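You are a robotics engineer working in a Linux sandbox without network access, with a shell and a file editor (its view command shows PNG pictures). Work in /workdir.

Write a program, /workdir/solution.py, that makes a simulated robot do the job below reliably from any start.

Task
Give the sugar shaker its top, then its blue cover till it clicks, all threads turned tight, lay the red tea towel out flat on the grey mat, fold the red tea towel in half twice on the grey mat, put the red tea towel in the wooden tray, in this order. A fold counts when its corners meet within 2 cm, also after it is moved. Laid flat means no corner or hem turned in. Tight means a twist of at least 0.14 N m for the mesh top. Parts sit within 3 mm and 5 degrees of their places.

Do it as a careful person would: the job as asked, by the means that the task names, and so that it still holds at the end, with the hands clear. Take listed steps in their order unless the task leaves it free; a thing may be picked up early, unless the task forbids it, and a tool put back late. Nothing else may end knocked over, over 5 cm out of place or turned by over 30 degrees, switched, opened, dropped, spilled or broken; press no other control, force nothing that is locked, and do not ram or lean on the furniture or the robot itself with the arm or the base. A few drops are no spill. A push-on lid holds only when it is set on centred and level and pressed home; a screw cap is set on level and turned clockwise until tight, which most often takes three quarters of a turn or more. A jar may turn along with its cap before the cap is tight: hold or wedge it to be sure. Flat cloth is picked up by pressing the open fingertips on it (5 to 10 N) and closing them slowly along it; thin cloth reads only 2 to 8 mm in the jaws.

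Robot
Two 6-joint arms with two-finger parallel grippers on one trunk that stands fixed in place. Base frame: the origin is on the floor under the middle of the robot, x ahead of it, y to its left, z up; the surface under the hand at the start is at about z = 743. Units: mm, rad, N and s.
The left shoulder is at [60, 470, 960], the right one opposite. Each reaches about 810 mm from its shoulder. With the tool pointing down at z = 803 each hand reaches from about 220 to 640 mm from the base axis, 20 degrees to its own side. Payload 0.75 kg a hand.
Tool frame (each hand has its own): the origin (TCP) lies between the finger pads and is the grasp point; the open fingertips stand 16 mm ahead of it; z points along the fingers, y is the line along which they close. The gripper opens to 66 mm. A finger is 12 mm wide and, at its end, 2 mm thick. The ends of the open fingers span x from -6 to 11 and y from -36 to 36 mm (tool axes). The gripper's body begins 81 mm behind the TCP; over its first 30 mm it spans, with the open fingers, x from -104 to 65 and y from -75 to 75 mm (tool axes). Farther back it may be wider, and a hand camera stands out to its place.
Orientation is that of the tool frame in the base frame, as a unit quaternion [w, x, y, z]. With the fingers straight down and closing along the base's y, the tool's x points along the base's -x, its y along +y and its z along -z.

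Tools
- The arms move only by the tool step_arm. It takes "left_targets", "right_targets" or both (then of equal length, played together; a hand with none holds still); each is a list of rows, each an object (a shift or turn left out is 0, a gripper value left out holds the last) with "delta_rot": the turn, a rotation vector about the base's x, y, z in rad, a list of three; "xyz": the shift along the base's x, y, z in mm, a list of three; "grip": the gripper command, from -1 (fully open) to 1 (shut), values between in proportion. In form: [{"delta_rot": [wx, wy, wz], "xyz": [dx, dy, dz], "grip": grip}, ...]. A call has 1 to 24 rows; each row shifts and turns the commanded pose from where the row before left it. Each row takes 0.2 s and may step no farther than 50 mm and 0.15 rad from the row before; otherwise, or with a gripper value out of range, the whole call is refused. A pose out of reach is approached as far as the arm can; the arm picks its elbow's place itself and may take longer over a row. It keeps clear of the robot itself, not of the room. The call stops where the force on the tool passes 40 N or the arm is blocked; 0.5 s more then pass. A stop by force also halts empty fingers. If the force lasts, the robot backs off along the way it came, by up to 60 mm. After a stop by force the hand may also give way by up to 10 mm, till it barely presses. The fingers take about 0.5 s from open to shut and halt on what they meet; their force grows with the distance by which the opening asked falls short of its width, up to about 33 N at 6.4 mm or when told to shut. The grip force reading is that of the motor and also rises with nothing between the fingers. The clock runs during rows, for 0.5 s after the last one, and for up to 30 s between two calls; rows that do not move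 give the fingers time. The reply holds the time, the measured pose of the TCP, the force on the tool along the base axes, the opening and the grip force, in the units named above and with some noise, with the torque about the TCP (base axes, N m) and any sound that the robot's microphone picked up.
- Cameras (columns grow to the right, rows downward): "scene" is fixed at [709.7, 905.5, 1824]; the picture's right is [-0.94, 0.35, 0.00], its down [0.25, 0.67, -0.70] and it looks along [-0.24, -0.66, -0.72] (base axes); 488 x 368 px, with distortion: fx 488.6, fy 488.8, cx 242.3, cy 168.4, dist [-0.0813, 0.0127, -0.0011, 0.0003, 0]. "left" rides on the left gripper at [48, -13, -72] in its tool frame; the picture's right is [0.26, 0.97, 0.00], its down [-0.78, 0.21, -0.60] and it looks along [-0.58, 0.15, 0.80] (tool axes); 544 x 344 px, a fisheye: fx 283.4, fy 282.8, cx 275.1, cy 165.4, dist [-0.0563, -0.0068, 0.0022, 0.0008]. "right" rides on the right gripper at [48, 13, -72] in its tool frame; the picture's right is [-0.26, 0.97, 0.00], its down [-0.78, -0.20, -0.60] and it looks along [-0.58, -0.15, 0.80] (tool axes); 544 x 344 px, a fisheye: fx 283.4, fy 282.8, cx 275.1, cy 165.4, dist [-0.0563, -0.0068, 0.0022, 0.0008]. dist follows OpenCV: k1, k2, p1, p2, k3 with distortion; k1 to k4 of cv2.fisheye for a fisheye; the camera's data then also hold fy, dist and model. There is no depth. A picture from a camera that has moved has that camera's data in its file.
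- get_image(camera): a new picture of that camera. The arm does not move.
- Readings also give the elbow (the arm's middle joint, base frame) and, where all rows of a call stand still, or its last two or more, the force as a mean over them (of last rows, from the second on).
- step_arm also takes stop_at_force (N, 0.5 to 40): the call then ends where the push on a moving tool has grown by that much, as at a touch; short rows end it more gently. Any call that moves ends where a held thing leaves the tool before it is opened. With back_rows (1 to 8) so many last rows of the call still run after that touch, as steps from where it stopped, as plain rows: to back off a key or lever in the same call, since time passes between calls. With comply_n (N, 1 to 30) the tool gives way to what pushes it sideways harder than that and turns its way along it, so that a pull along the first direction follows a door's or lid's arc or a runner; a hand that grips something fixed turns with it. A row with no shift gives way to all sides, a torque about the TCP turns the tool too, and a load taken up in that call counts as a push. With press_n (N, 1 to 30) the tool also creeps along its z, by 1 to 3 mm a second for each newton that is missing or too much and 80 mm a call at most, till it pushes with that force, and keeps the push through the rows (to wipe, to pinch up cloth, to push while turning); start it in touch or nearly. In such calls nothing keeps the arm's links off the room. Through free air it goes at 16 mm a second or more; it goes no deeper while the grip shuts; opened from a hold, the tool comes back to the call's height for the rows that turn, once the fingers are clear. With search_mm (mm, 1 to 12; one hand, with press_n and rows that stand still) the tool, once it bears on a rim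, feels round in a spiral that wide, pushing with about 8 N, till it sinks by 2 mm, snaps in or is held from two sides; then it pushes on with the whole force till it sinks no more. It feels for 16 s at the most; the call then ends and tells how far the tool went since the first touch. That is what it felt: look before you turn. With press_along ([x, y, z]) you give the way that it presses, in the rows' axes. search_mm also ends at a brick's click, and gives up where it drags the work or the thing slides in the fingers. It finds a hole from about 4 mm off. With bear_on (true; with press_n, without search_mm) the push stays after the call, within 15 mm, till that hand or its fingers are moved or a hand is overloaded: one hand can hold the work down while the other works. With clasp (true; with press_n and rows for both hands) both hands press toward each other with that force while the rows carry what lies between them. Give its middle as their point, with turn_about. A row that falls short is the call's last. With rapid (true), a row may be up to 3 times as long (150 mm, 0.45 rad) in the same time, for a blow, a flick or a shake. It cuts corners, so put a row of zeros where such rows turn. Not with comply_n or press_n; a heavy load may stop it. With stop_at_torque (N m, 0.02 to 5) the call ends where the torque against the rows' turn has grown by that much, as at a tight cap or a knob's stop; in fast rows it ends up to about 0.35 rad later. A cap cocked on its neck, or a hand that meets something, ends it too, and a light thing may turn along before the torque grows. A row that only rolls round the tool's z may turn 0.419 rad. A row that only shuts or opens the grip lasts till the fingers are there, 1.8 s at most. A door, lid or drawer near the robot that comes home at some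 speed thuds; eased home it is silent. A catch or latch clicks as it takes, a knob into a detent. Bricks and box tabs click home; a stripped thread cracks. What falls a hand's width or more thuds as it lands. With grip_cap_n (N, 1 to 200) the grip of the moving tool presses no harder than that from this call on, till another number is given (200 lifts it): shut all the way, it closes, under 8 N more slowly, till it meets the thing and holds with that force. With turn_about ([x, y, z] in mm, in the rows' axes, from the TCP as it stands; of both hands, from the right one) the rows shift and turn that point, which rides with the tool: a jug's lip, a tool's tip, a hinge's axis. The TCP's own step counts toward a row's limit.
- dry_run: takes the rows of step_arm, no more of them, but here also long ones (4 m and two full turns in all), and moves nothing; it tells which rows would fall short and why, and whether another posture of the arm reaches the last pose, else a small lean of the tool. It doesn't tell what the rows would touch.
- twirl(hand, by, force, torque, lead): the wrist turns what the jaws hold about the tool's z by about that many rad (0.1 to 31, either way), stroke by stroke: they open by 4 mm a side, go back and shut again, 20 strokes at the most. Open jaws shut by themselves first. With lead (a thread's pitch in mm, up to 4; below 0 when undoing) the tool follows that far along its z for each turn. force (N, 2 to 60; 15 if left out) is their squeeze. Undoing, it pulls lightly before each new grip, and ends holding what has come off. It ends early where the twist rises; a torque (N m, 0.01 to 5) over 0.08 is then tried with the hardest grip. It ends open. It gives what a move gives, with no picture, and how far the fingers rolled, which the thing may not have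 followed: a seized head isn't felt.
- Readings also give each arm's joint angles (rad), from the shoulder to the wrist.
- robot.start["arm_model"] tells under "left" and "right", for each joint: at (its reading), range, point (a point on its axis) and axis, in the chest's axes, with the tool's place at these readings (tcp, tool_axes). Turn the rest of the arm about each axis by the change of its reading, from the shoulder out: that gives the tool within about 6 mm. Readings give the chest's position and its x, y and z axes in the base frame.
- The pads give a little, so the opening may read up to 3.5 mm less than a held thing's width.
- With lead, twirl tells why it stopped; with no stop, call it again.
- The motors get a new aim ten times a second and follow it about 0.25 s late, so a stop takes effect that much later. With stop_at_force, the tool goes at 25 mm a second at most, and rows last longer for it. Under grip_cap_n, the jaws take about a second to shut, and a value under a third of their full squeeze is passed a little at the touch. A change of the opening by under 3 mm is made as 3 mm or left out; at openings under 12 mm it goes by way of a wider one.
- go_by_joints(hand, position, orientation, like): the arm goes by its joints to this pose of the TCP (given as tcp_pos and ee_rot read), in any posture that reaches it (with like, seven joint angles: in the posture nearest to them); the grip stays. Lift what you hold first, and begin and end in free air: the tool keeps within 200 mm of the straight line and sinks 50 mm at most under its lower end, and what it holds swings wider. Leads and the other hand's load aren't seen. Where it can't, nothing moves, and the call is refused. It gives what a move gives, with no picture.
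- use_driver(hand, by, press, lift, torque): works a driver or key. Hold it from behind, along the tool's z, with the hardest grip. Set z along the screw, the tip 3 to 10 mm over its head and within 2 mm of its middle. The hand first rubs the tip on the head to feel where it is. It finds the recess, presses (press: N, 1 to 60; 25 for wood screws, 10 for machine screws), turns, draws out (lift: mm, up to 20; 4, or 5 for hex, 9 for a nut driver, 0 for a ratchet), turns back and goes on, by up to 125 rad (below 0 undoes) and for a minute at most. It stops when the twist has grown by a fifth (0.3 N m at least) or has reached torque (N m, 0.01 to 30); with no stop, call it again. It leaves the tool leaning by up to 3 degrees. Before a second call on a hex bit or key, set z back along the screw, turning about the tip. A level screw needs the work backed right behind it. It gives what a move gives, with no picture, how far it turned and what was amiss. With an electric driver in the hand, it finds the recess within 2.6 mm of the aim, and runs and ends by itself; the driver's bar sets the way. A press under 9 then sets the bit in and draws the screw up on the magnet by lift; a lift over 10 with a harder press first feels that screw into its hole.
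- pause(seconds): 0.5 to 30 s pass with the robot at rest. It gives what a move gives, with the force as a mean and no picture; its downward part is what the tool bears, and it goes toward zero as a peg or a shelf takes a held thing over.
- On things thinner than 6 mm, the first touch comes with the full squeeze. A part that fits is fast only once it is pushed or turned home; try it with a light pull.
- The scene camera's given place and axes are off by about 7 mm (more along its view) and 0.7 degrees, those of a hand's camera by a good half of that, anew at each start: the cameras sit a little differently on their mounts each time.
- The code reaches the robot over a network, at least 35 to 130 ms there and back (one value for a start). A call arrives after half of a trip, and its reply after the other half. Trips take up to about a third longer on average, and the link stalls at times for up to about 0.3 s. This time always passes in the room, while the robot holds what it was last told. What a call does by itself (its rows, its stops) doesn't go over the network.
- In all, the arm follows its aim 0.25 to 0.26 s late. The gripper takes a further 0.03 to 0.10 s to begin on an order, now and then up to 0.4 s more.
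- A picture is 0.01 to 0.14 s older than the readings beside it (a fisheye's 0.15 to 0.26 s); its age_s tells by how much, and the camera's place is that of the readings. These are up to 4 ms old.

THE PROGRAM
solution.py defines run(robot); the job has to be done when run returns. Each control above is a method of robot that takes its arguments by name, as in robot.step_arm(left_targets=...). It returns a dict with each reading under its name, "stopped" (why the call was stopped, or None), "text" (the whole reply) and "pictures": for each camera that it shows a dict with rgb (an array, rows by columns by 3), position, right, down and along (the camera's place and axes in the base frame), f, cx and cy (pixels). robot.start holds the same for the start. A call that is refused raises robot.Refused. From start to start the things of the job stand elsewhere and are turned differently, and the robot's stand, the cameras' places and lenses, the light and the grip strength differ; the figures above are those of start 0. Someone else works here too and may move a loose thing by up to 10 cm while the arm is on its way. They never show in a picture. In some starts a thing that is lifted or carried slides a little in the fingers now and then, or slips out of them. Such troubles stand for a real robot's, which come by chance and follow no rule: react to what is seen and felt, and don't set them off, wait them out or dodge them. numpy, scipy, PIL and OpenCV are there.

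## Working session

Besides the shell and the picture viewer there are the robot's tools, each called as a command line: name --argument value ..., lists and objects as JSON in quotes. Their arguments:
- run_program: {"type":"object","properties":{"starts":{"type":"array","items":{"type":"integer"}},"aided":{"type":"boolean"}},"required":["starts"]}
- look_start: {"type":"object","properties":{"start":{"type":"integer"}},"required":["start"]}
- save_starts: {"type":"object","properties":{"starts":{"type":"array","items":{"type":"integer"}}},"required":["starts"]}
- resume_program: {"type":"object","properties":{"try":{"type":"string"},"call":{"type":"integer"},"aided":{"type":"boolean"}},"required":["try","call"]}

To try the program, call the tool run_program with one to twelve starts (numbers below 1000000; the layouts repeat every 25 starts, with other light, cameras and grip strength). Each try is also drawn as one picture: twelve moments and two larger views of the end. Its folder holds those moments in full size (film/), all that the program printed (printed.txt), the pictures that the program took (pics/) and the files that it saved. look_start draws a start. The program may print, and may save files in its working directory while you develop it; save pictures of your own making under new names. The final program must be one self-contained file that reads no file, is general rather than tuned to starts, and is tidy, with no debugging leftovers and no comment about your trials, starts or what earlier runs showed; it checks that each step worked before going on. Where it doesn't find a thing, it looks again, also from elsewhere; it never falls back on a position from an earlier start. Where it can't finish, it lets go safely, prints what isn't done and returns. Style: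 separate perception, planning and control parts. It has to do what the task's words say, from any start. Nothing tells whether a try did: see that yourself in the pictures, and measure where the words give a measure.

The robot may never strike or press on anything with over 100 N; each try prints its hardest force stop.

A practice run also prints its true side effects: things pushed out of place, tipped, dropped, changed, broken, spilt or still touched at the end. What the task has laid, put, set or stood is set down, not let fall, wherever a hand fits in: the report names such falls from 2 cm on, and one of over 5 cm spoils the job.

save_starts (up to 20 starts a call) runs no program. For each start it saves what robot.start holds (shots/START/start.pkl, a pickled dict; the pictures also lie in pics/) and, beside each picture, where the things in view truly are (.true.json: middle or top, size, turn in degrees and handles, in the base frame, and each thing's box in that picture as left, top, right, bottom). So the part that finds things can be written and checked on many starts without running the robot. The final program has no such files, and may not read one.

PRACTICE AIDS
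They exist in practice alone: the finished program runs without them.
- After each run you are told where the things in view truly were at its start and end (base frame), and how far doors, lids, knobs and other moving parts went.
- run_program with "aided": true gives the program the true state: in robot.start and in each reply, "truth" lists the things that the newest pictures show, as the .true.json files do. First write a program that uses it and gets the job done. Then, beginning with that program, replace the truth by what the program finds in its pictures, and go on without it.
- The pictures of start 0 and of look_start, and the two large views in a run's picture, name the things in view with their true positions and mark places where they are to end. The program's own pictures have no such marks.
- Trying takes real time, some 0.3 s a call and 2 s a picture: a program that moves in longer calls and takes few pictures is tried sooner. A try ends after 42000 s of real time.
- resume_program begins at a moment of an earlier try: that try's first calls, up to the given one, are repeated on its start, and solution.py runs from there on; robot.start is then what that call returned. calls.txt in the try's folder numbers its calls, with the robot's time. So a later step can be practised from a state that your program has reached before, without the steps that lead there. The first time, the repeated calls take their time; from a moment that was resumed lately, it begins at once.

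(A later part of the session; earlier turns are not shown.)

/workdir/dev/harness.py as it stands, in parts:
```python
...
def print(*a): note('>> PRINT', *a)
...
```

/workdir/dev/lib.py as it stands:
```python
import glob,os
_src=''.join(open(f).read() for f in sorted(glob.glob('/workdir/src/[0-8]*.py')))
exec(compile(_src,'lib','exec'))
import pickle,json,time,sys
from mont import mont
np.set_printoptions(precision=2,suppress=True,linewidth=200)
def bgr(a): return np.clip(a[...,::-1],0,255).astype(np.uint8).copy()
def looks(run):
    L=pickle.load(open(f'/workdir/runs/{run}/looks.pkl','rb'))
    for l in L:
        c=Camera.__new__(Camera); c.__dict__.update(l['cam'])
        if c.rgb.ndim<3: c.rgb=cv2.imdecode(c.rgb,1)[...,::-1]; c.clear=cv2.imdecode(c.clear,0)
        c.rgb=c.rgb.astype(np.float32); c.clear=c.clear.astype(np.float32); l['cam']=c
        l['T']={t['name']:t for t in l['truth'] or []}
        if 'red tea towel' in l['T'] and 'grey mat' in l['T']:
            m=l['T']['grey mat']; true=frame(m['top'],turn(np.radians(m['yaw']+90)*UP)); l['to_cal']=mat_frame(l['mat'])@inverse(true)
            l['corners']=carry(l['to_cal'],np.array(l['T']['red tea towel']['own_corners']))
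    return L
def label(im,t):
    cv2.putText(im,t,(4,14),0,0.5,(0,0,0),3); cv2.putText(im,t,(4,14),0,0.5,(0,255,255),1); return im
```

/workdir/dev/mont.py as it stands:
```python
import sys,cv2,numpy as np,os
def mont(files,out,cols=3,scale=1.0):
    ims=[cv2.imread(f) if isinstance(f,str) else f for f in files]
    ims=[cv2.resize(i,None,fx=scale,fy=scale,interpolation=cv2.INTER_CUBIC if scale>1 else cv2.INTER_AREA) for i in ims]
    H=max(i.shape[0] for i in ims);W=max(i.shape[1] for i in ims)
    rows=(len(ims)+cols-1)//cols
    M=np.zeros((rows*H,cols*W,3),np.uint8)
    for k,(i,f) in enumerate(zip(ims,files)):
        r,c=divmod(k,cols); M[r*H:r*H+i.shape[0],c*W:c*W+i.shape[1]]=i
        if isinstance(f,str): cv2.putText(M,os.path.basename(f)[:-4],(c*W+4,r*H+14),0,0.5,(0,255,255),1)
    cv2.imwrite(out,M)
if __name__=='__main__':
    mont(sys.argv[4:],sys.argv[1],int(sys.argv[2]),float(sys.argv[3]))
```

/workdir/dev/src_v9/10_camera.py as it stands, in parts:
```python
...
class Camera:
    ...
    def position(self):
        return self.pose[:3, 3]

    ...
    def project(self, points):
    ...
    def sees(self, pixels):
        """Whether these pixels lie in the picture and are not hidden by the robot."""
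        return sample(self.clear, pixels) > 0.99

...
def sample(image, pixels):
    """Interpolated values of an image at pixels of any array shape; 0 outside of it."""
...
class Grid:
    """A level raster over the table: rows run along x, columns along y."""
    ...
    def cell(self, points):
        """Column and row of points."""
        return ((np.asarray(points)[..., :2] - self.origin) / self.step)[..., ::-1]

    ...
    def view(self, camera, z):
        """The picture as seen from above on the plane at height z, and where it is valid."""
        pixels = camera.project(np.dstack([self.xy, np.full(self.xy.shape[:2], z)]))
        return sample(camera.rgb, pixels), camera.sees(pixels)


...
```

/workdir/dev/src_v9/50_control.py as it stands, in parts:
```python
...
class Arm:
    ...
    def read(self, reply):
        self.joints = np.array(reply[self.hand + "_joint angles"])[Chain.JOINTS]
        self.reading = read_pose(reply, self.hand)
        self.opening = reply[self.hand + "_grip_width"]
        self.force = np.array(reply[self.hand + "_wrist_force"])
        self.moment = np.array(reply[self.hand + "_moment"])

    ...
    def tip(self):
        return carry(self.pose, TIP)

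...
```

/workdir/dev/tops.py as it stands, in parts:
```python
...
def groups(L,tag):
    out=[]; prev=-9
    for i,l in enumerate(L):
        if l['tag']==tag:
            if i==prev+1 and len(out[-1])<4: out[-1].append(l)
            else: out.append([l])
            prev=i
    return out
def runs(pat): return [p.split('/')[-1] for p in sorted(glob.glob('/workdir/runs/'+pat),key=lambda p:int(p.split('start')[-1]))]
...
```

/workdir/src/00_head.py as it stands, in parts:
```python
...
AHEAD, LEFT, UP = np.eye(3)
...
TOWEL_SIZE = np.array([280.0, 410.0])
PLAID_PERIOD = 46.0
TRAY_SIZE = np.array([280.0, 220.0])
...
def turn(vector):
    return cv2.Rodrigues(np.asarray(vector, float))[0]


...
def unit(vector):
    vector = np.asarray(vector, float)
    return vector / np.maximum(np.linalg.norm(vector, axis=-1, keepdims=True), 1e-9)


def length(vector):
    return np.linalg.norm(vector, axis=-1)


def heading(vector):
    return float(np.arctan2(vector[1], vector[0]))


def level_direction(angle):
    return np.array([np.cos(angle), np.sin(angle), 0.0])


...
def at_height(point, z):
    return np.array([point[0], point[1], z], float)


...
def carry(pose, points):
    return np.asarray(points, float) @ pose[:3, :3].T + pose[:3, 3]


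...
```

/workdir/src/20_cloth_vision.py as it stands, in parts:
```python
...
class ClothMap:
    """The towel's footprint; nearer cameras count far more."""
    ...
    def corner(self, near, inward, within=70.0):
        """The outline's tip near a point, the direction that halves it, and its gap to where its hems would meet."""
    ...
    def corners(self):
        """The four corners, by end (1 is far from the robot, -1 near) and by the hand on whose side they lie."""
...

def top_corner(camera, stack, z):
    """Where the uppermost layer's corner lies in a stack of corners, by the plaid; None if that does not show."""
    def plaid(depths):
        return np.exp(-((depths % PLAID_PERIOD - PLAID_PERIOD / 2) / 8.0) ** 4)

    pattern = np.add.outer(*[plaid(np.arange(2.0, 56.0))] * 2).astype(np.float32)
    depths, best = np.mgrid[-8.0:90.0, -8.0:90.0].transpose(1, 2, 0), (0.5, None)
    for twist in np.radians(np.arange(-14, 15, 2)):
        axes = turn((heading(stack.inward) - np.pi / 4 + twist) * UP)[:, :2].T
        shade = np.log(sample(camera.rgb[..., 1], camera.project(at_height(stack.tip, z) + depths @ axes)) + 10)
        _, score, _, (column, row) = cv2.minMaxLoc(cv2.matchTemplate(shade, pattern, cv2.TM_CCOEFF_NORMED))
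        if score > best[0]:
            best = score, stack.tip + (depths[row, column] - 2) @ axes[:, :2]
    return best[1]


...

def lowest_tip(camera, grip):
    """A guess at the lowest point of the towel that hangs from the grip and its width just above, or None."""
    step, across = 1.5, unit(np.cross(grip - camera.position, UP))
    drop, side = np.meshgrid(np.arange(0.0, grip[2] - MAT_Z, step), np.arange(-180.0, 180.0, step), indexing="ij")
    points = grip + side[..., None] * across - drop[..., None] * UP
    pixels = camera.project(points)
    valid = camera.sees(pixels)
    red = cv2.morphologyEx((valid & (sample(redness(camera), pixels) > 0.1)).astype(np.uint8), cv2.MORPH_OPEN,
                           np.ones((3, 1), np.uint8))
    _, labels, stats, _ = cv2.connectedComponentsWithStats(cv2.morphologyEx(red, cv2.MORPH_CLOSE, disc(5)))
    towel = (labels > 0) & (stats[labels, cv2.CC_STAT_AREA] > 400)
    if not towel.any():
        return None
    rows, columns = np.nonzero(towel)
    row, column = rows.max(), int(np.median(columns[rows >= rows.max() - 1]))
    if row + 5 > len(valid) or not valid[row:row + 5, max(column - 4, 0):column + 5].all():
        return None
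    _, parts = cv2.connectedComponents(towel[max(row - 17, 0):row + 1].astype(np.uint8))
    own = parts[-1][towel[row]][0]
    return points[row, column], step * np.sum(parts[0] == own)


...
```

View /workdir/view/a.png

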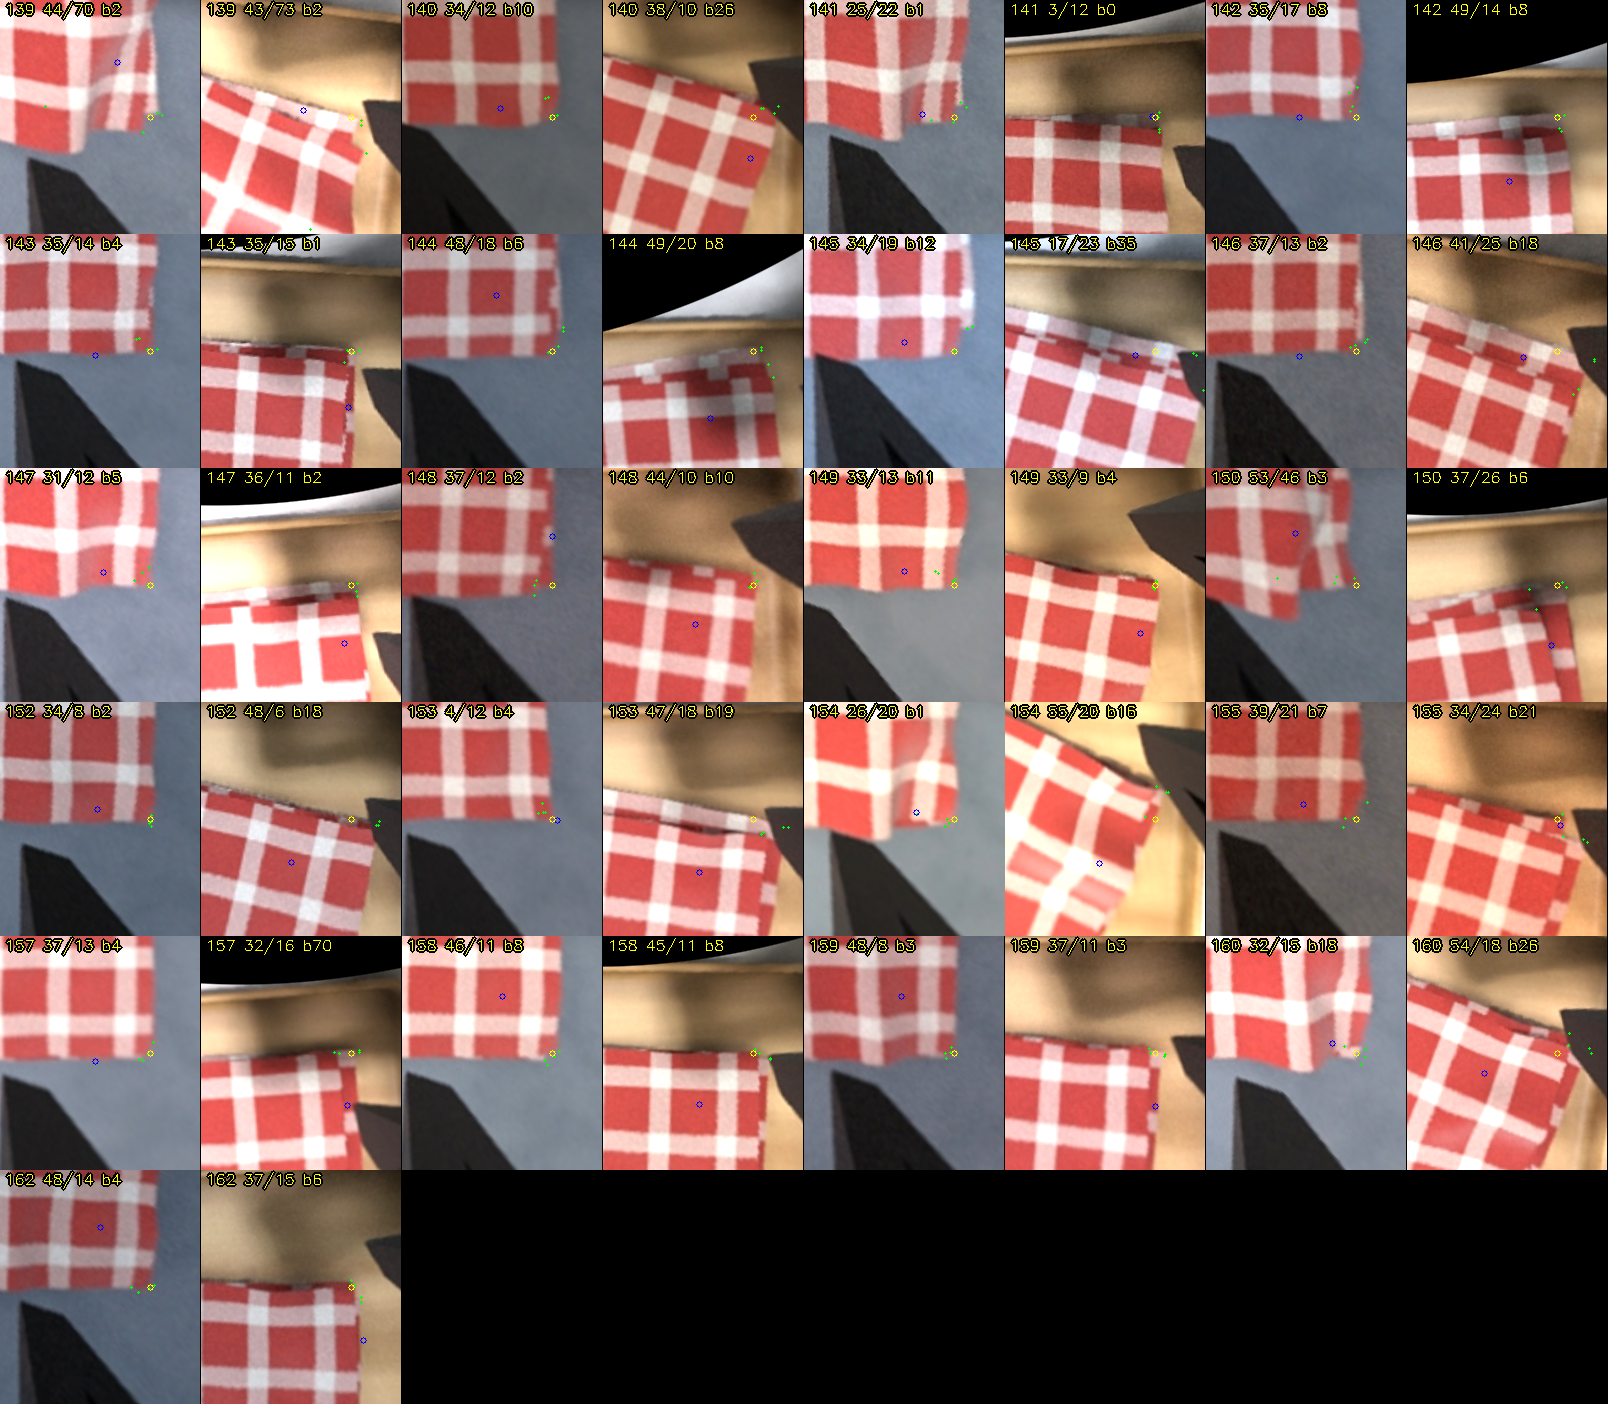

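```bash
cd /workdir/dev && cat > v42.py <<'E'
from lib import *
from tops import runs,groups
ims=[]
for run in ['063_start141','063_start145','063_start140','063_start142','064_start158','064_start157']:
    G=[g for g in groups(looks(run),'survey') if len(g)==4][-1]; c=G[-1]['corners']
    for k in range(4):
        l=min(G,key=lambda l:length(l['cam'].position-c[k])+1000*(not l['cam'].sees(l['cam'].project(c[k]))))
        s=unit(c[k^1]-c[k]); lg=unit(c[3-k]-c[k])
        d=np.mgrid[-10:110:0.5,-10:110:0.5].transpose(1,2,0)
        im=bgr(sample(l['cam'].rgb,l['cam'].project(at_height(c[k],745)+d@np.array([at_height(s,0),at_height(lg,0)]))))
        for t in range(0,110,20): cv2.line(im,(20+2*t,0),(20+2*t,8),(255,255,0)); cv2.line(im,(0,20+2*t),(8,20+2*t),(255,255,0))
        ims.append(label(im,f'{run[-3:]} c{k}'))
mont(ims,'/workdir/view/a.png',4,1.0)
E
python3 v42.py
```

```text
(no output)
```

View /workdir/view/a.png

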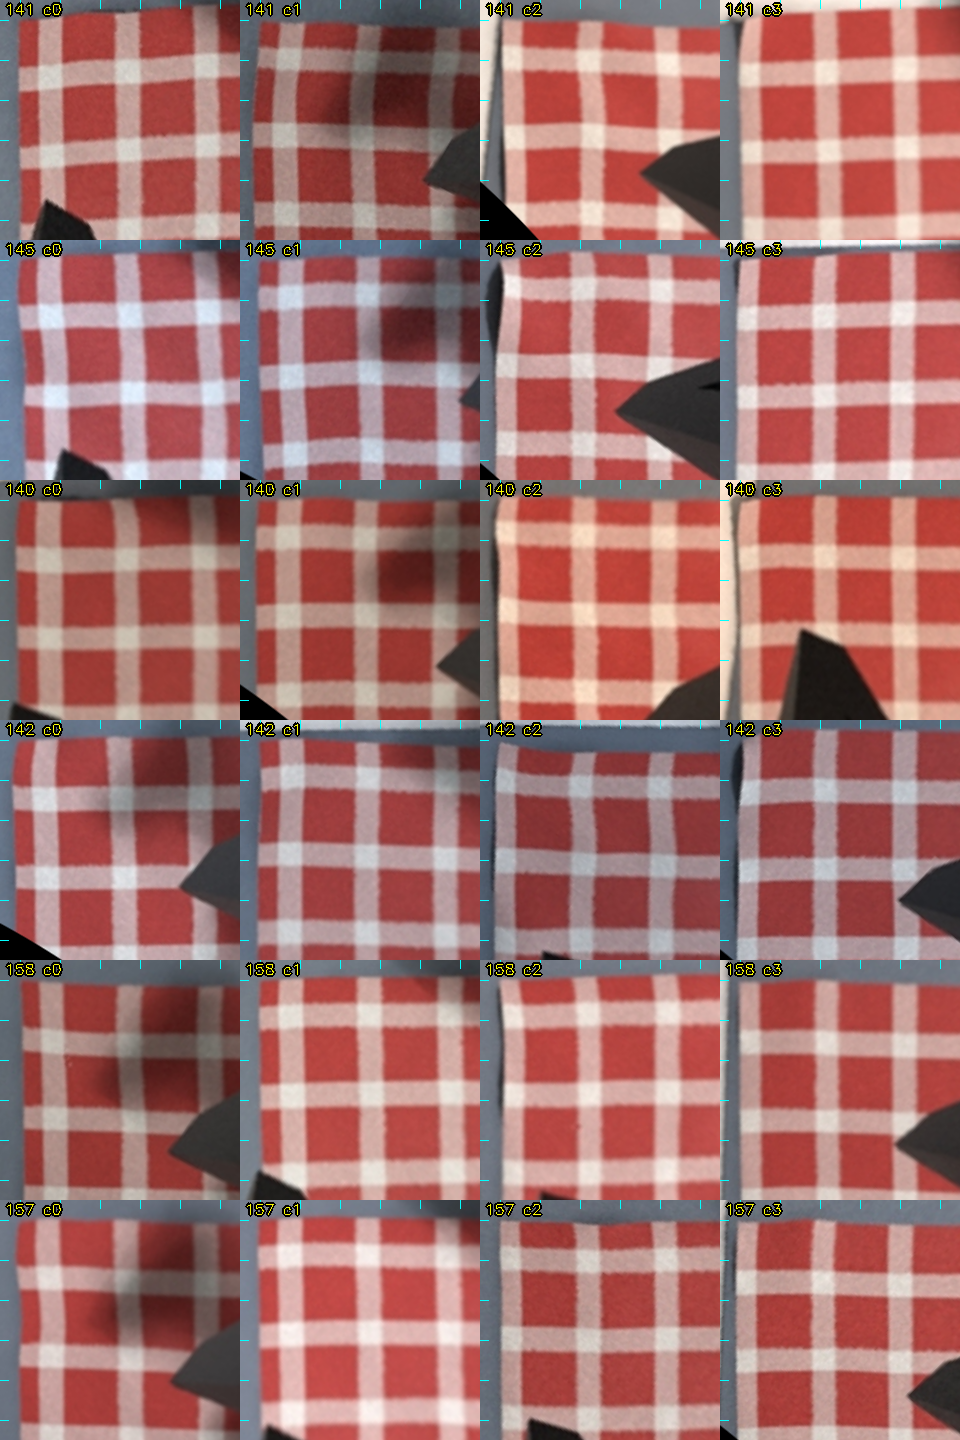

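```bash
cd /workdir && grep -n "PLAID\|def top_corner\|def corner_gap" src/*.py && python3 - <<'E'
import re
p='src/20_cloth_vision.py'; s=open(p).read()
a=s.index('def top_corner'); b=s.index('def lowest_tip')
s=s[:a]+'''def plaid_phase(cloth, corner, z):
    """How far a crossing of the plaid's stripes lies from a corner's tip along both hems, and the stripes' directions."""
    stripes = np.exp(-(((np.arange(-8.0, 48.0) + 20) % PLAID_PERIOD - 20) / 6.5) ** 4)
    pattern, depths = np.add.outer(stripes, stripes).astype(np.float32), np.mgrid[0.0:96.0, 0.0:96.0].transpose(1, 2, 0)
    matches = []
    for camera, twist in itertools.product(cloth.cameras, np.radians(np.arange(-14, 15, 2))):
        axes = turn((heading(corner.inward) - np.pi / 4 + twist) * UP)[:, :2].T
        shade = np.log(sample(camera.rgb[..., 1], camera.project(at_height(corner.tip, z) + depths @ axes)) + 10)
        _, score, _, (column, row) = cv2.minMaxLoc(cv2.matchTemplate(shade, pattern, cv2.TM_CCOEFF_NORMED))
        matches.append((score - length(camera.position[:2] - corner.tip) / 800, depths[row, column] + 8, axes[:, :2]))
    return max(matches, key=lambda match: match[0])[1:]


def stacked_tips(cloth, stack, z, top_phase):
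    """The corners that show in a stack from above: the uppermost by its plaid, and those that stick out under it."""
    phase, axes = plaid_phase(cloth, stack, z)
    close = cloth.outline[length(cloth.outline - stack.tip) < 50]
    return np.array([stack.tip + ((phase - top_phase + 11) % PLAID_PERIOD - 11) @ axes]
                    + [close[np.argmin(close @ level_direction(heading(stack.inward) + side)[:2])] for side in (-0.4, 0, 0.4)])


'''+s[b:]
open(p,'w').write(s)
p='src/00_head.py'; s=open(p).read().replace('PLAID_PERIOD = 46.0','PLAID_PERIOD = 39.0'); open(p,'w').write(s)
E
cat > dev/v41.py <<'E'
from lib import *
from tops import runs
ims=[]
for run in sum([runs(p) for p in sys.argv[2:]],[]):
    L=looks(run); prev=None; ph=None
    for i,l in enumerate(L):
        if l['tag']=='pin_end':
            g=[k['cam'] for k in L[:i] if k['tag']=='survey'][-4:]; cl=ClothMap(g); ph=plaid_phase(cl,cl.corners()[-1,'right'],745)[0]; print(run[-3:],ph%39,end='; ')
        ok=l['tag']==sys.argv[1] and (prev!=l['tag'] if l['tag']!='survey' else prev=='survey' and l['T']['red tea towel']['lies_open']<0.35); prev=l['tag']
        if not ok: continue
        c=l['corners']; cen=carry(l['to_cal'],np.array(l['T']['red tea towel']['centre'],float)); z=min(c[:,2].min(),746)+5
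        cloth=ClothMap([l['cam']],z)
        try: st=cloth.corner(np.median(c,0),cen-np.median(c,0))
        except Failure: continue
        t=stacked_tips(cloth,st,z+2,ph); g=length(t[:,None]-t).max(); true=length(c[:,None]-c).max()
        G=Grid((st.tip[0]-70,st.tip[0]+70,st.tip[1]-90,st.tip[1]+30),0.6); im=bgr(G.view(l['cam'],z)[0]*1.15)
        for u in G.cell(c): cv2.circle(im,tuple(u.round().astype(int)),1,(0,255,0),-1)
        for j,u in enumerate(G.cell(t)): cv2.circle(im,tuple(u.round().astype(int)),3,(0,255,255) if j else (255,0,0),1)
        ims.append(label(im,f"{run[-3:]} {g:.0f}/{true:.0f} b{st.bluntness:.0f}"))
mont(ims,'/workdir/view/a.png',8,1.0)
E
cd dev; python3 v41.py survey '063*' '064*'
```

```text
src/00_head.py:23:PLAID_PERIOD = 46.0
src/20_cloth_vision.py:117:def top_corner(camera, stack, z):
src/20_cloth_vision.py:120:        return np.exp(-((depths % PLAID_PERIOD - PLAID_PERIOD / 2) / 8.0) ** 4)
src/20_cloth_vision.py:133:def corner_gap(cloth, stack, z):
139 [28. 15.]; 140 [29. 14.]; 141 [27. 15.]; 142 [17. 15.]; 143 [18. 14.]; 144 [18. 13.]; 145 [29. 14.]; 146 [16. 15.]; 147 [30. 17.]; 148 [19. 14.]; 149 [28. 14.]; 150 [17. 14.]; 151 [17. 14.]; 152 [28. 13.]; 153 [18. 16.]; 154 [31. 16.]; 155 [29. 14.]; 157 [18. 15.]; 158 [18. 15.]; 159 [18. 14.]; 160 [29. 16.]; 162 [17. 14.]; 
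```

View /workdir/view/a.png

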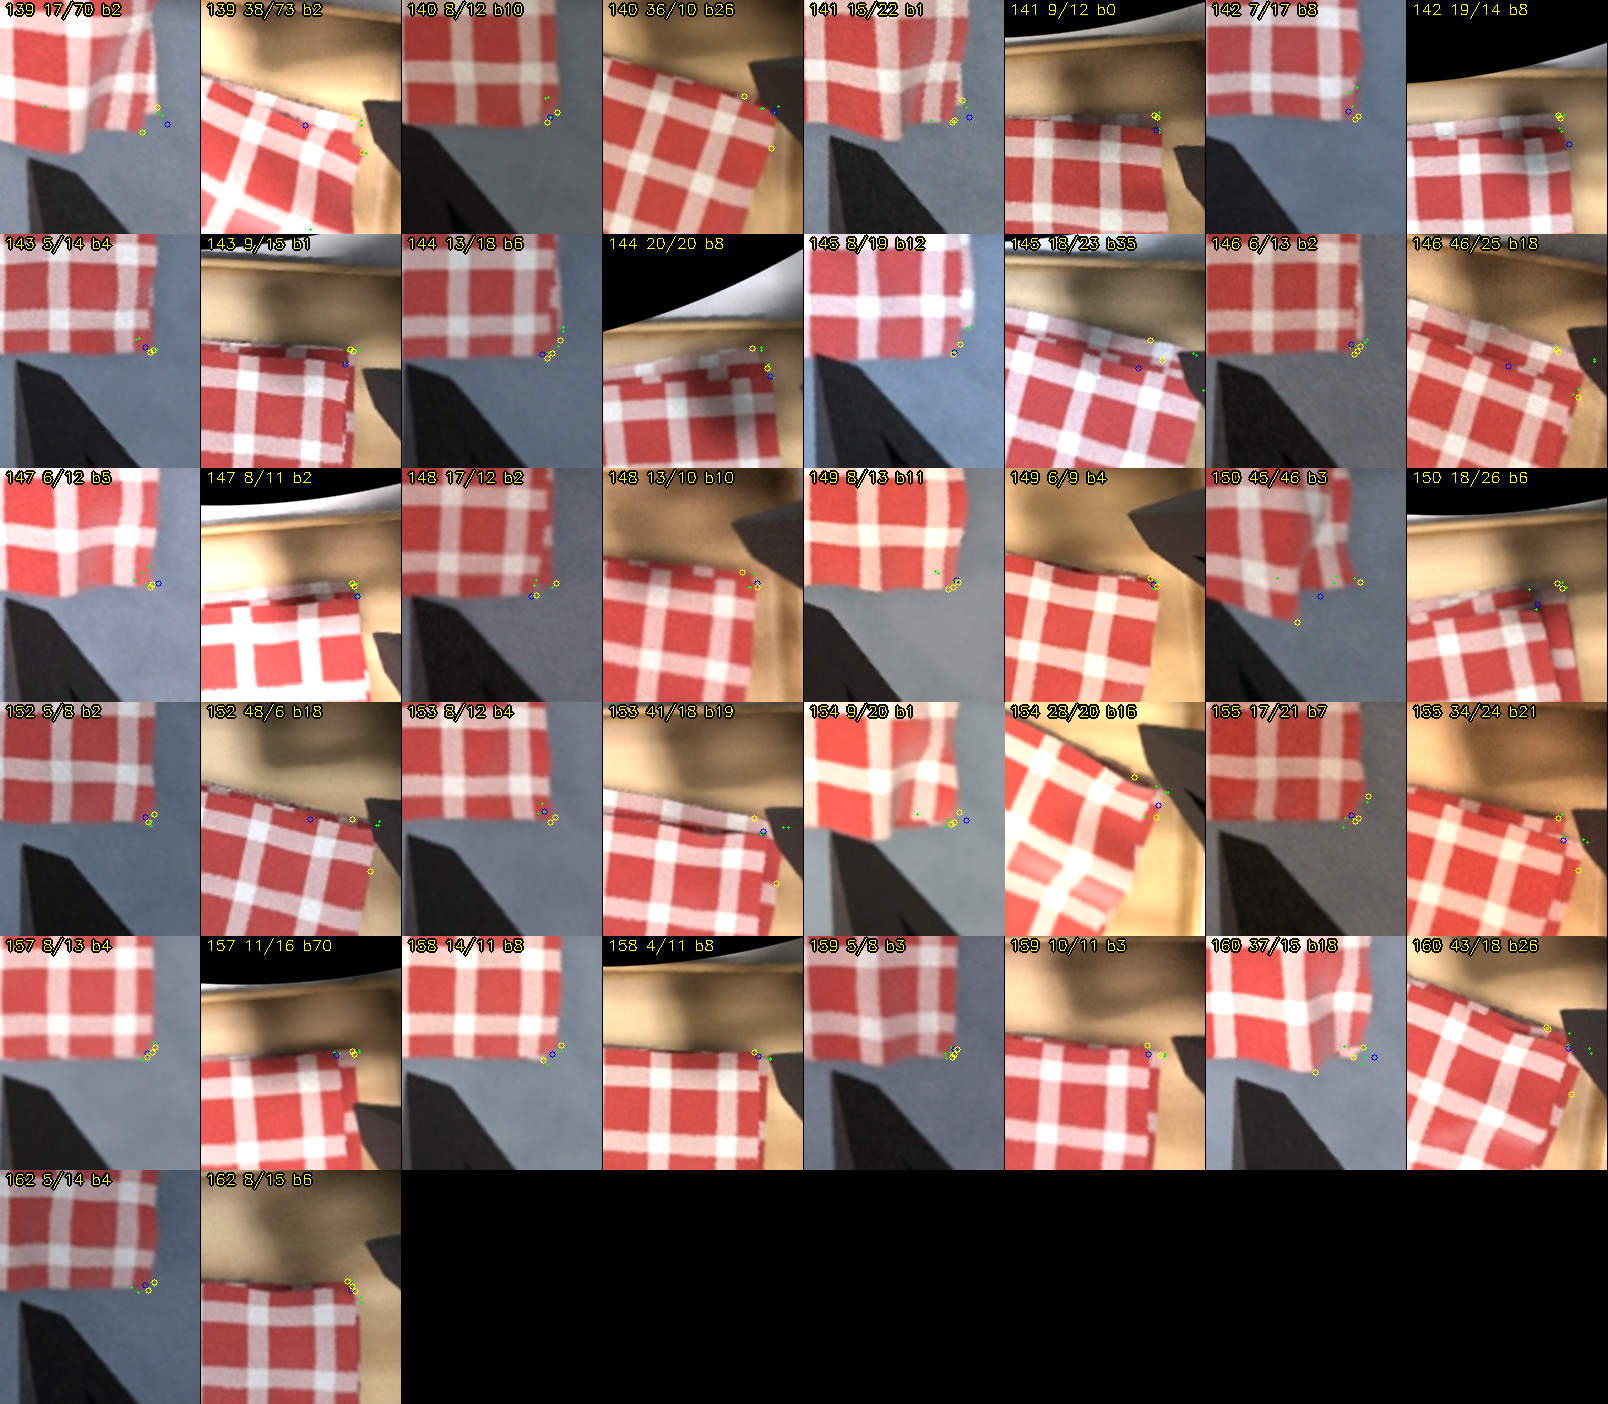

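```bash
cd /workdir && wc -l src/*.py && cat src/00_head.py && cat src/74_fold.py
```

```text
   162 src/00_head.py
   298 src/10_camera.py
   193 src/20_cloth_vision.py
   135 src/30_part_vision.py
   241 src/50_control.py
   108 src/60_setup.py
   389 src/65_shaker.py
    91 src/68_cloth.py
   362 src/70_spread.py
   187 src/74_fold.py
    21 src/90_run.py
  2187 total
"""Assemble the sugar shaker, then spread, fold and put away the red tea towel."""
import collections
import contextlib
import copy
import itertools
import re

import cv2
import numpy as np
from scipy.optimize import least_squares
from scipy.spatial.transform import Rotation

HANDS = ("left", "right")
SIDE = {"left": 1.0, "right": -1.0}
AHEAD, LEFT, UP = np.eye(3)

# Sizes of the things and heights of the surfaces, in mm.
TABLE_Z = 740.0
MAT_Z = 743.0
MAT_SIZE = np.array([350.0, 480.0])
TABLE_AREA = (220.0, 860.0, -720.0, 700.0)
TOWEL_SIZE = np.array([280.0, 410.0])
PLAID_PERIOD = 39.0
TRAY_SIZE = np.array([280.0, 220.0])
TRAY_FLOOR_Z = 745.0
TRAY_RIM_Z = 765.0

# The hand, in the tool's frame: the point between the fingertips, one finger from its inner face outward,
# and balls (centre and radius) that enclose the whole.
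TIP = np.array([3.0, 0.0, 15.0])
FINGER_HULL = np.array([[-3, -1, 15], [10, -1, 15], [10, 3, 15], [-3, 3, 15], [-10, -1, -60], [22, -1, -55],
                        [24, 14, -25], [28, 26, -45], [30, 29, -70], [-10, -1, -80]], float)
HAND_BALLS = np.array([[0, 25, -5, 28], [0, -25, -5, 28], [0, 35, -45, 38], [0, -35, -45, 38], [0, 45, -95, 48],
                       [0, -45, -95, 48], [-75, 0, -105, 52], [50, 0, -85, 42], [0, 0, -150, 60]], float)


class Failure(Exception):
    """A step could not be finished."""


# ======================================================================================
# Geometry
# ======================================================================================

def turn(vector):
    return cv2.Rodrigues(np.asarray(vector, float))[0]


def turn_vector(matrix):
    return Rotation.from_matrix(matrix).as_rotvec()


def unit(vector):
    vector = np.asarray(vector, float)
    return vector / np.maximum(np.linalg.norm(vector, axis=-1, keepdims=True), 1e-9)


def length(vector):
    return np.linalg.norm(vector, axis=-1)


def heading(vector):
    return float(np.arctan2(vector[1], vector[0]))


def level_direction(angle):
    return np.array([np.cos(angle), np.sin(angle), 0.0])


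def wrap(angle):
    return (angle + np.pi) % (2 * np.pi) - np.pi


def at_height(point, z):
    return np.array([point[0], point[1], z], float)


def frame(position, axes=np.eye(3)):
    pose = np.eye(4)
    pose[:3, :3] = axes
    pose[:3, 3] = position
    return pose


def inverse(pose):
    return frame(-pose[:3, :3].T @ pose[:3, 3], pose[:3, :3].T)


def carry(pose, points):
    return np.asarray(points, float) @ pose[:3, :3].T + pose[:3, 3]


def shifted(pose, shift):
    return frame(pose[:3, 3] + shift, pose[:3, :3])


def blend(start, end, share):
    axes = turn(share * turn_vector(end[:3, :3] @ start[:3, :3].T)) @ start[:3, :3]
    return frame(start[:3, 3] + share * (end[:3, 3] - start[:3, 3]), axes)


def pose_gap(start, end):
    """Distance and angle between two poses."""
    return length(end[:3, 3] - start[:3, 3]), length(turn_vector(end[:3, :3] @ start[:3, :3].T))


def tool_pose(position, azimuth, lean=0.0, roll=0.0):
    """The fingers point down, lean toward the azimuth and close across it."""
    axes = turn(azimuth * UP) @ turn([0, -lean, 0]) @ np.diag([-1.0, 1.0, -1.0]) @ turn(roll * UP)
    return frame(position, axes)


def tip_pose(tip, axes):
    """The pose with these axes that puts the fingertips at a point."""
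    return frame(np.asarray(tip, float) - axes[:3, :3] @ TIP, axes[:3, :3])


def other(hand):
    return HANDS[1 - HANDS.index(hand)]


class Chain:
    """Kinematics of one arm."""

    JOINTS = [0, 1, 3, 4, 5, 6]
    STRAIGHTEST_ELBOW = 0.45

    def __init__(self, model, chest):
        self.home = np.array(model["at"])[self.JOINTS]
        self.points = np.array(model["point"])[self.JOINTS] + chest
        self.axes = unit(np.array(model["axis"])[self.JOINTS])
        self.limits = np.array(model["range"])[self.JOINTS].T
        self.limits[0, 2] = self.STRAIGHTEST_ELBOW
        tool_axes = Rotation.from_matrix(np.array(model["tool_axes"]).T).as_matrix()
        self.tool = frame(np.array(model["tcp"]) + chest, tool_axes)
        self.shoulder = self.points[1]

    def links(self, joints):
        """The tool's pose and, for each joint, its axis and a point on it."""
        pose, axes, points = np.eye(4), [], []
        for axis, point, angle in zip(self.axes, self.points, joints - self.home):
            axes.append(pose[:3, :3] @ axis)
            points.append(carry(pose, point))
            rotation = turn(axis * angle)
            pose = pose @ frame(point - rotation @ point, rotation)
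        return pose @ self.tool, np.array(axes), np.array(points)

    def pose(self, joints):
        return self.links(joints)[0]

    def solve(self, goal, joints):
        """Joint angles near the given ones that reach the goal, and the miss in mm."""
        for _ in range(40):
            pose, axes, points = self.links(joints)
            error = np.r_[goal[:3, 3] - pose[:3, 3], 200 * turn_vector(goal[:3, :3] @ pose[:3, :3].T)]
            if length(error) < 0.05:
                break
            jacobian = np.hstack([np.cross(axes, pose[:3, 3] - points), 200 * axes])
            step = np.linalg.solve(jacobian @ jacobian.T + 25 * np.eye(6), jacobian @ error)
            joints = np.clip(joints + step * min(1.0, 0.4 / np.abs(step).max()), *self.limits)
        return joints, length(error)



# ======================================================================================
# Planning: folding the towel and putting it away
# ======================================================================================

PACKET_SIZE = np.array([136.0, 203.0])
HEM_INSET = 13.0
CREASE_DEPTH = 22.0
SWING_LEAN = 0.5

# The second fold, as legs of angles round the crease's middle (degrees), heights, and reaches beyond its half length.
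SWING = (((-90, 60, -3), (-88, 135, -3), (-60, 140, -3), (-25, 130, -3)),
         ((10, 115, -3), (45, 105, -3), (65, 85, 4), (77, 48, 10)))
SWING_END = (90, 10, 18)

# The way of the packet's folded corner in the tray's frame, as legs of places and courses (degrees); the packet trails
# behind it and so turns along the tray.
SLED = (((-65, 150, 70, -98), (-68, -30, 70, -92)),
        ((-52, -97, 70, -80), (0, -113, 62, -62), (43, -93, 48, -46), (64, -68, 25, -38)))
SLED_END = (75, -56, 8, -34)


def tilted(azimuth, tilt, lean=0.0):
    """A tool's axes that close across the azimuth, lean toward it and are tilted to its left."""
    return turn(tilt * level_direction(azimuth)) @ tool_pose(np.zeros(3), azimuth, lean)[:3, :3]


def gripping(arm, tip, azimuth, tilt=0.0, least_lean=0.0):
    """The tilted pose with the fingertips at a point that leans no more than the reach asks."""
    for lean in np.arange(least_lean, 1.2, 0.05):
        pose = tip_pose(tip, tilted(azimuth, tilt, lean))
        if arm.reaches(pose) and arm.reaches(shifted(pose, 20 * UP)):
            return pose
    raise Failure("the towel lies out of reach")


def release_crease(rig, hand, outward):
    arm = rig.arms[hand]
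    rig.hold_still([hand], [grip_for(arm.opening + 12)])
    rig.move({hand: arm.leaned(arm.tip + 70 * UP + 25 * outward, arm.pose)}, speed=80.0)


def fold_lengthwise(rig, corners):
    """Lifts the flat towel by the middles of its short hems and lays it down doubled; the hands keep hold."""
    place, poses = towel_place(rig), {}
    leans = {"left": 0.0, "right": SWING_LEAN}
    for hand, arm in rig.arms.items():
        far, near = corners[1, hand].tip, corners[-1, hand].tip
        azimuth = heading(far - near) - np.pi / 2
        middle = at_height((far + near) / 2, MAT_Z + 2) + SIDE[hand] * HEM_INSET * level_direction(azimuth)
        poses[hand] = gripping(arm, middle, azimuth, 0.0, leans[hand])
    rig.move({"right": [shifted(tool_pose(poses["right"][:3, 3], azimuth), 120 * UP) for azimuth in (0.0, -np.pi / 2)]})
    if not pinch(rig, poses, 46.0):
        raise Failure("the fingers closed without the towel")
    span = length(rig.arms["left"].tip - rig.arms["right"].tip)
    shift = min(rig.calibration.mat[1] - 25, -110.0) - place[1, 3]

    def station(x, height, tilt=0.0):
        floors = {"left": 0.0, "right": 50.0 * (place[1, 3] + shift < rig.calibration.mat[1] - 60)}
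        return {hand: gripping(arm, carry(place, [x, shift + SIDE[hand] * span / 2, max(height, floors[hand])]),
                               heading(-place[:3, 1]), tilt * (hand == "left"), leans[hand]) for hand, arm in rig.arms.items()}

    carry_cloth(rig, through(lifted(rig, HANDS, 58.0), station(25.0, 160.0), station(95.0, 150.0)), HANDS, speed=120.0, rest=3)
    carry_cloth(rig, through(station(50.0, 118.0), station(5.0, 85.0), station(-35.0, 50.0, 0.2), station(-80.0, 18.0, 0.4)),
                HANDS, speed=100.0)
    rig.settle(station(-100.0, 8.0, 0.4), speed=80.0, tolerance=3.0)


def pin_end(rig, pivot, radius):
    """Holds the strip's left end down by its hem, near its free corners."""
    arm, (across, along) = rig.arms["left"], pivot[:3, :2].T
    expected = carry(pivot, [PACKET_SIZE[0] + 10, radius + HEM_INSET, 0.0])
    corner = ClothMap(look_down(rig, {arm.hand: expected - 30 * across}, 190.0)).corner(expected, -across - along)
    if length(corner.tip - expected[:2]) > 20:
        raise Failure("the first fold did not come out square")
    pose = gripping(arm, at_height(corner.tip, MAT_Z + 6) - 28 * across - 12 * along, heading(-along) - 0.4, 0.0, 0.7)
    rig.move({arm.hand: shifted(pose, 50 * UP)}, grip=SHUT)
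    rig.settle({arm.hand: shifted(pose, 12 * UP)}, tolerance=2.0, speed=100.0)
    rig.move({arm.hand: pose}, speed=50.0)
    rig.hold_still([arm.hand], [None] * 3, press_n=4.0, press_along=DOWN, bear_on=True)


def fold_across(rig):
    """Swings the right end of the crease round the crease's middle onto its left end; gives the packet's frame."""
    arm = rig.arms["right"]
    start, goal = (at_height(rig.arms[hand].tip, MAT_Z) for hand in ("right", "left"))
    pivot = frame((start + goal) / 2, turn((heading(goal - start) - np.pi / 2) * UP))
    pivot = shifted(pivot, -CREASE_DEPTH * pivot[:3, 0])
    radius = length(goal - start) / 2
    release_crease(rig, "left", -pivot[:3, 0])
    pin_end(rig, pivot, radius)

    def station(angle, height, beyond):
        azimuth = heading(pivot[:3, 0]) + np.radians(angle)
        side = np.clip(-(angle + 40) / 45, -1, 1)
        tip = (pivot[:3, 3] + np.sqrt((radius + beyond) ** 2 - height ** 2) * level_direction(azimuth)
               + side * CREASE_DEPTH * level_direction(azimuth + np.pi / 2) + height * UP)
        return {arm.hand: gripping(arm, tip, azimuth, -0.4 * np.clip(angle / 60, 0, 1), SWING_LEAN)}

    for leg in SWING:
        carry_cloth(rig, through(*[station(*point) for point in leg]), [arm.hand], speed=110.0)
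    pin = rig.arms["left"].pose
    rig.move({"left": [shifted(pin, 15 * UP + 15 * LEFT), shifted(pin, 50 * UP + 70 * LEFT)]}, speed=100.0)
    rig.settle(station(*SWING_END), tolerance=2.0, speed=50.0)
    release_crease(rig, arm.hand, -pivot[:3, 0])
    retire(rig, ["left"])
    return pivot @ frame([*PACKET_SIZE / 2, 0.0])


def packet_corners(rig, place):
    """The corners of the twice folded towel, which has to lie square in the given frame."""
    corners = survey(rig, place, {"right": (0, -60)}, {"right": (0, 60)}).corners()
    sides = np.array(sorted(side_lengths(corners), key=np.mean))
    if np.abs(sides - PACKET_SIZE[:, None]).max() > 30:
        raise Failure("the folded towel does not lie square")
    return corners


def find_tray(rig, hint=None):
    """The tray's frame, from close by."""
    hand = "right"
    tray = spot_tray([rig.look("scene")], 5.0) if hint is None else hint
    targets = [] if tray is None else [tray[:3, 3]]
    for target in targets + [np.array([x, -450.0, TABLE_Z]) for x in (420.0, 600.0)]:
        for _ in range(3):
            tray = spot_tray(look_twice(rig, hand, target, 330.0), 3.0)
            if tray is None:
                break
            if length((tray[:3, 3] - target)[:2]) < 45:
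                return tray
            target = tray[:3, 3]
    raise Failure("the wooden tray was not found")


def shovel_corner(rig, arm, tip, inward):
    """Pushes one finger under a folded corner and clamps all its layers on that finger."""
    hand, shares = arm.hand, np.linspace(0, 1, 11)
    openings, poses = 44.0 - 40.0 * shares, []
    for share, opening in zip(shares, openings):
        pose = gripping(arm, at_height(tip, MAT_Z + 1) + (37 * share - 5) * inward, heading(inward) - np.pi / 2, 0.2 + 0.3 * share ** 2)
        poses.append(shifted(pose, opening / 2 * pose[:3, 1]))
    rig.move({hand: shifted(poses[0], 50 * UP)}, grip=grip_for(openings[0]))
    rig.settle({hand: shifted(poses[0], 14 * UP)}, tolerance=2.0, speed=120.0)
    rig.move({hand: poses[0]}, speed=60.0)
    rig.hold_still([hand], [None] * 3, press_n=6.0, press_along=DOWN)
    rows = [{"xyz": (after - before)[:3, 3].tolist(), "delta_rot": turn_vector(after[:3, :3] @ before[:3, :3].T).tolist(),
             "grip": grip_for(opening)} for before, after, opening in zip(poses, poses[1:], openings[1:])]
    press_through(rig, {hand: rows + [{"xyz": [0.0, 0.0, 0.0], "grip": SHUT}] * 2}, 6.0)
    rig.hold_still([hand], [None, None])


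def put_in_tray(rig, corners):
    """Takes the packet by its folded corner and draws it over the tray's rim; gives the tray's frame."""
    arm, tray = rig.arms["right"], find_tray(rig)
    tip = corners[-1, "right"].tip
    shovel_corner(rig, arm, tip, level_direction(heading(corners[1, "left"].tip - tip)))
    if not holds_cloth(arm):
        raise Failure("the fingers did not get the corner of the folded towel")

    def station(x, y, height, course):
        return {arm.hand: arm.leaned(carry(tray, [x, y, height]), tilted(heading(tray[:3, 0]) + np.radians(course + 90), 0.5))}

    carry_cloth(rig, {arm.hand: shifted(arm.pose, 40 * UP - 20 * LEFT)}, [arm.hand], speed=110.0)
    for leg in SLED:
        carry_cloth(rig, through(*[station(*point) for point in leg]), [arm.hand], speed=110.0)
    rig.settle(station(*SLED_END), tolerance=3.0, speed=50.0)
    outward = tray[:3, :3] @ level_direction(np.radians(SLED_END[3]))
    rig.move({arm.hand: shifted(arm.pose, 8 * UP + 4 * outward)}, speed=15.0, grip=grip_for(36.0), rest=1)
    rig.move({arm.hand: [arm.leaned(arm.tip + shift, arm.pose) for shift in (8 * UP + 12 * outward, 80 * UP + 25 * outward)]},
             speed=80.0)
    return tray


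def check_tray(rig, tray):
    """Looks whether the packet lies square and within the tray's rim."""
    tray = find_tray(rig, tray)
    corners = packet_corners(rig, tray @ frame(np.zeros(3), turn(np.pi / 2 * UP)))
    tips = carry(inverse(tray), [at_height(corner.tip, TRAY_FLOOR_Z) for corner in corners.values()])
    if np.any(np.abs(tips[:, :2]) > TRAY_SIZE / 2 + 18) or length(tips[:, :2].mean(0)) > 50:
        raise Failure("the folded towel does not lie within the tray")


def fold_and_store(rig):
    fold_lengthwise(rig, spread_towel(rig))
    corners = packet_corners(rig, fold_across(rig))
    check_tray(rig, put_in_tray(rig, corners))
```

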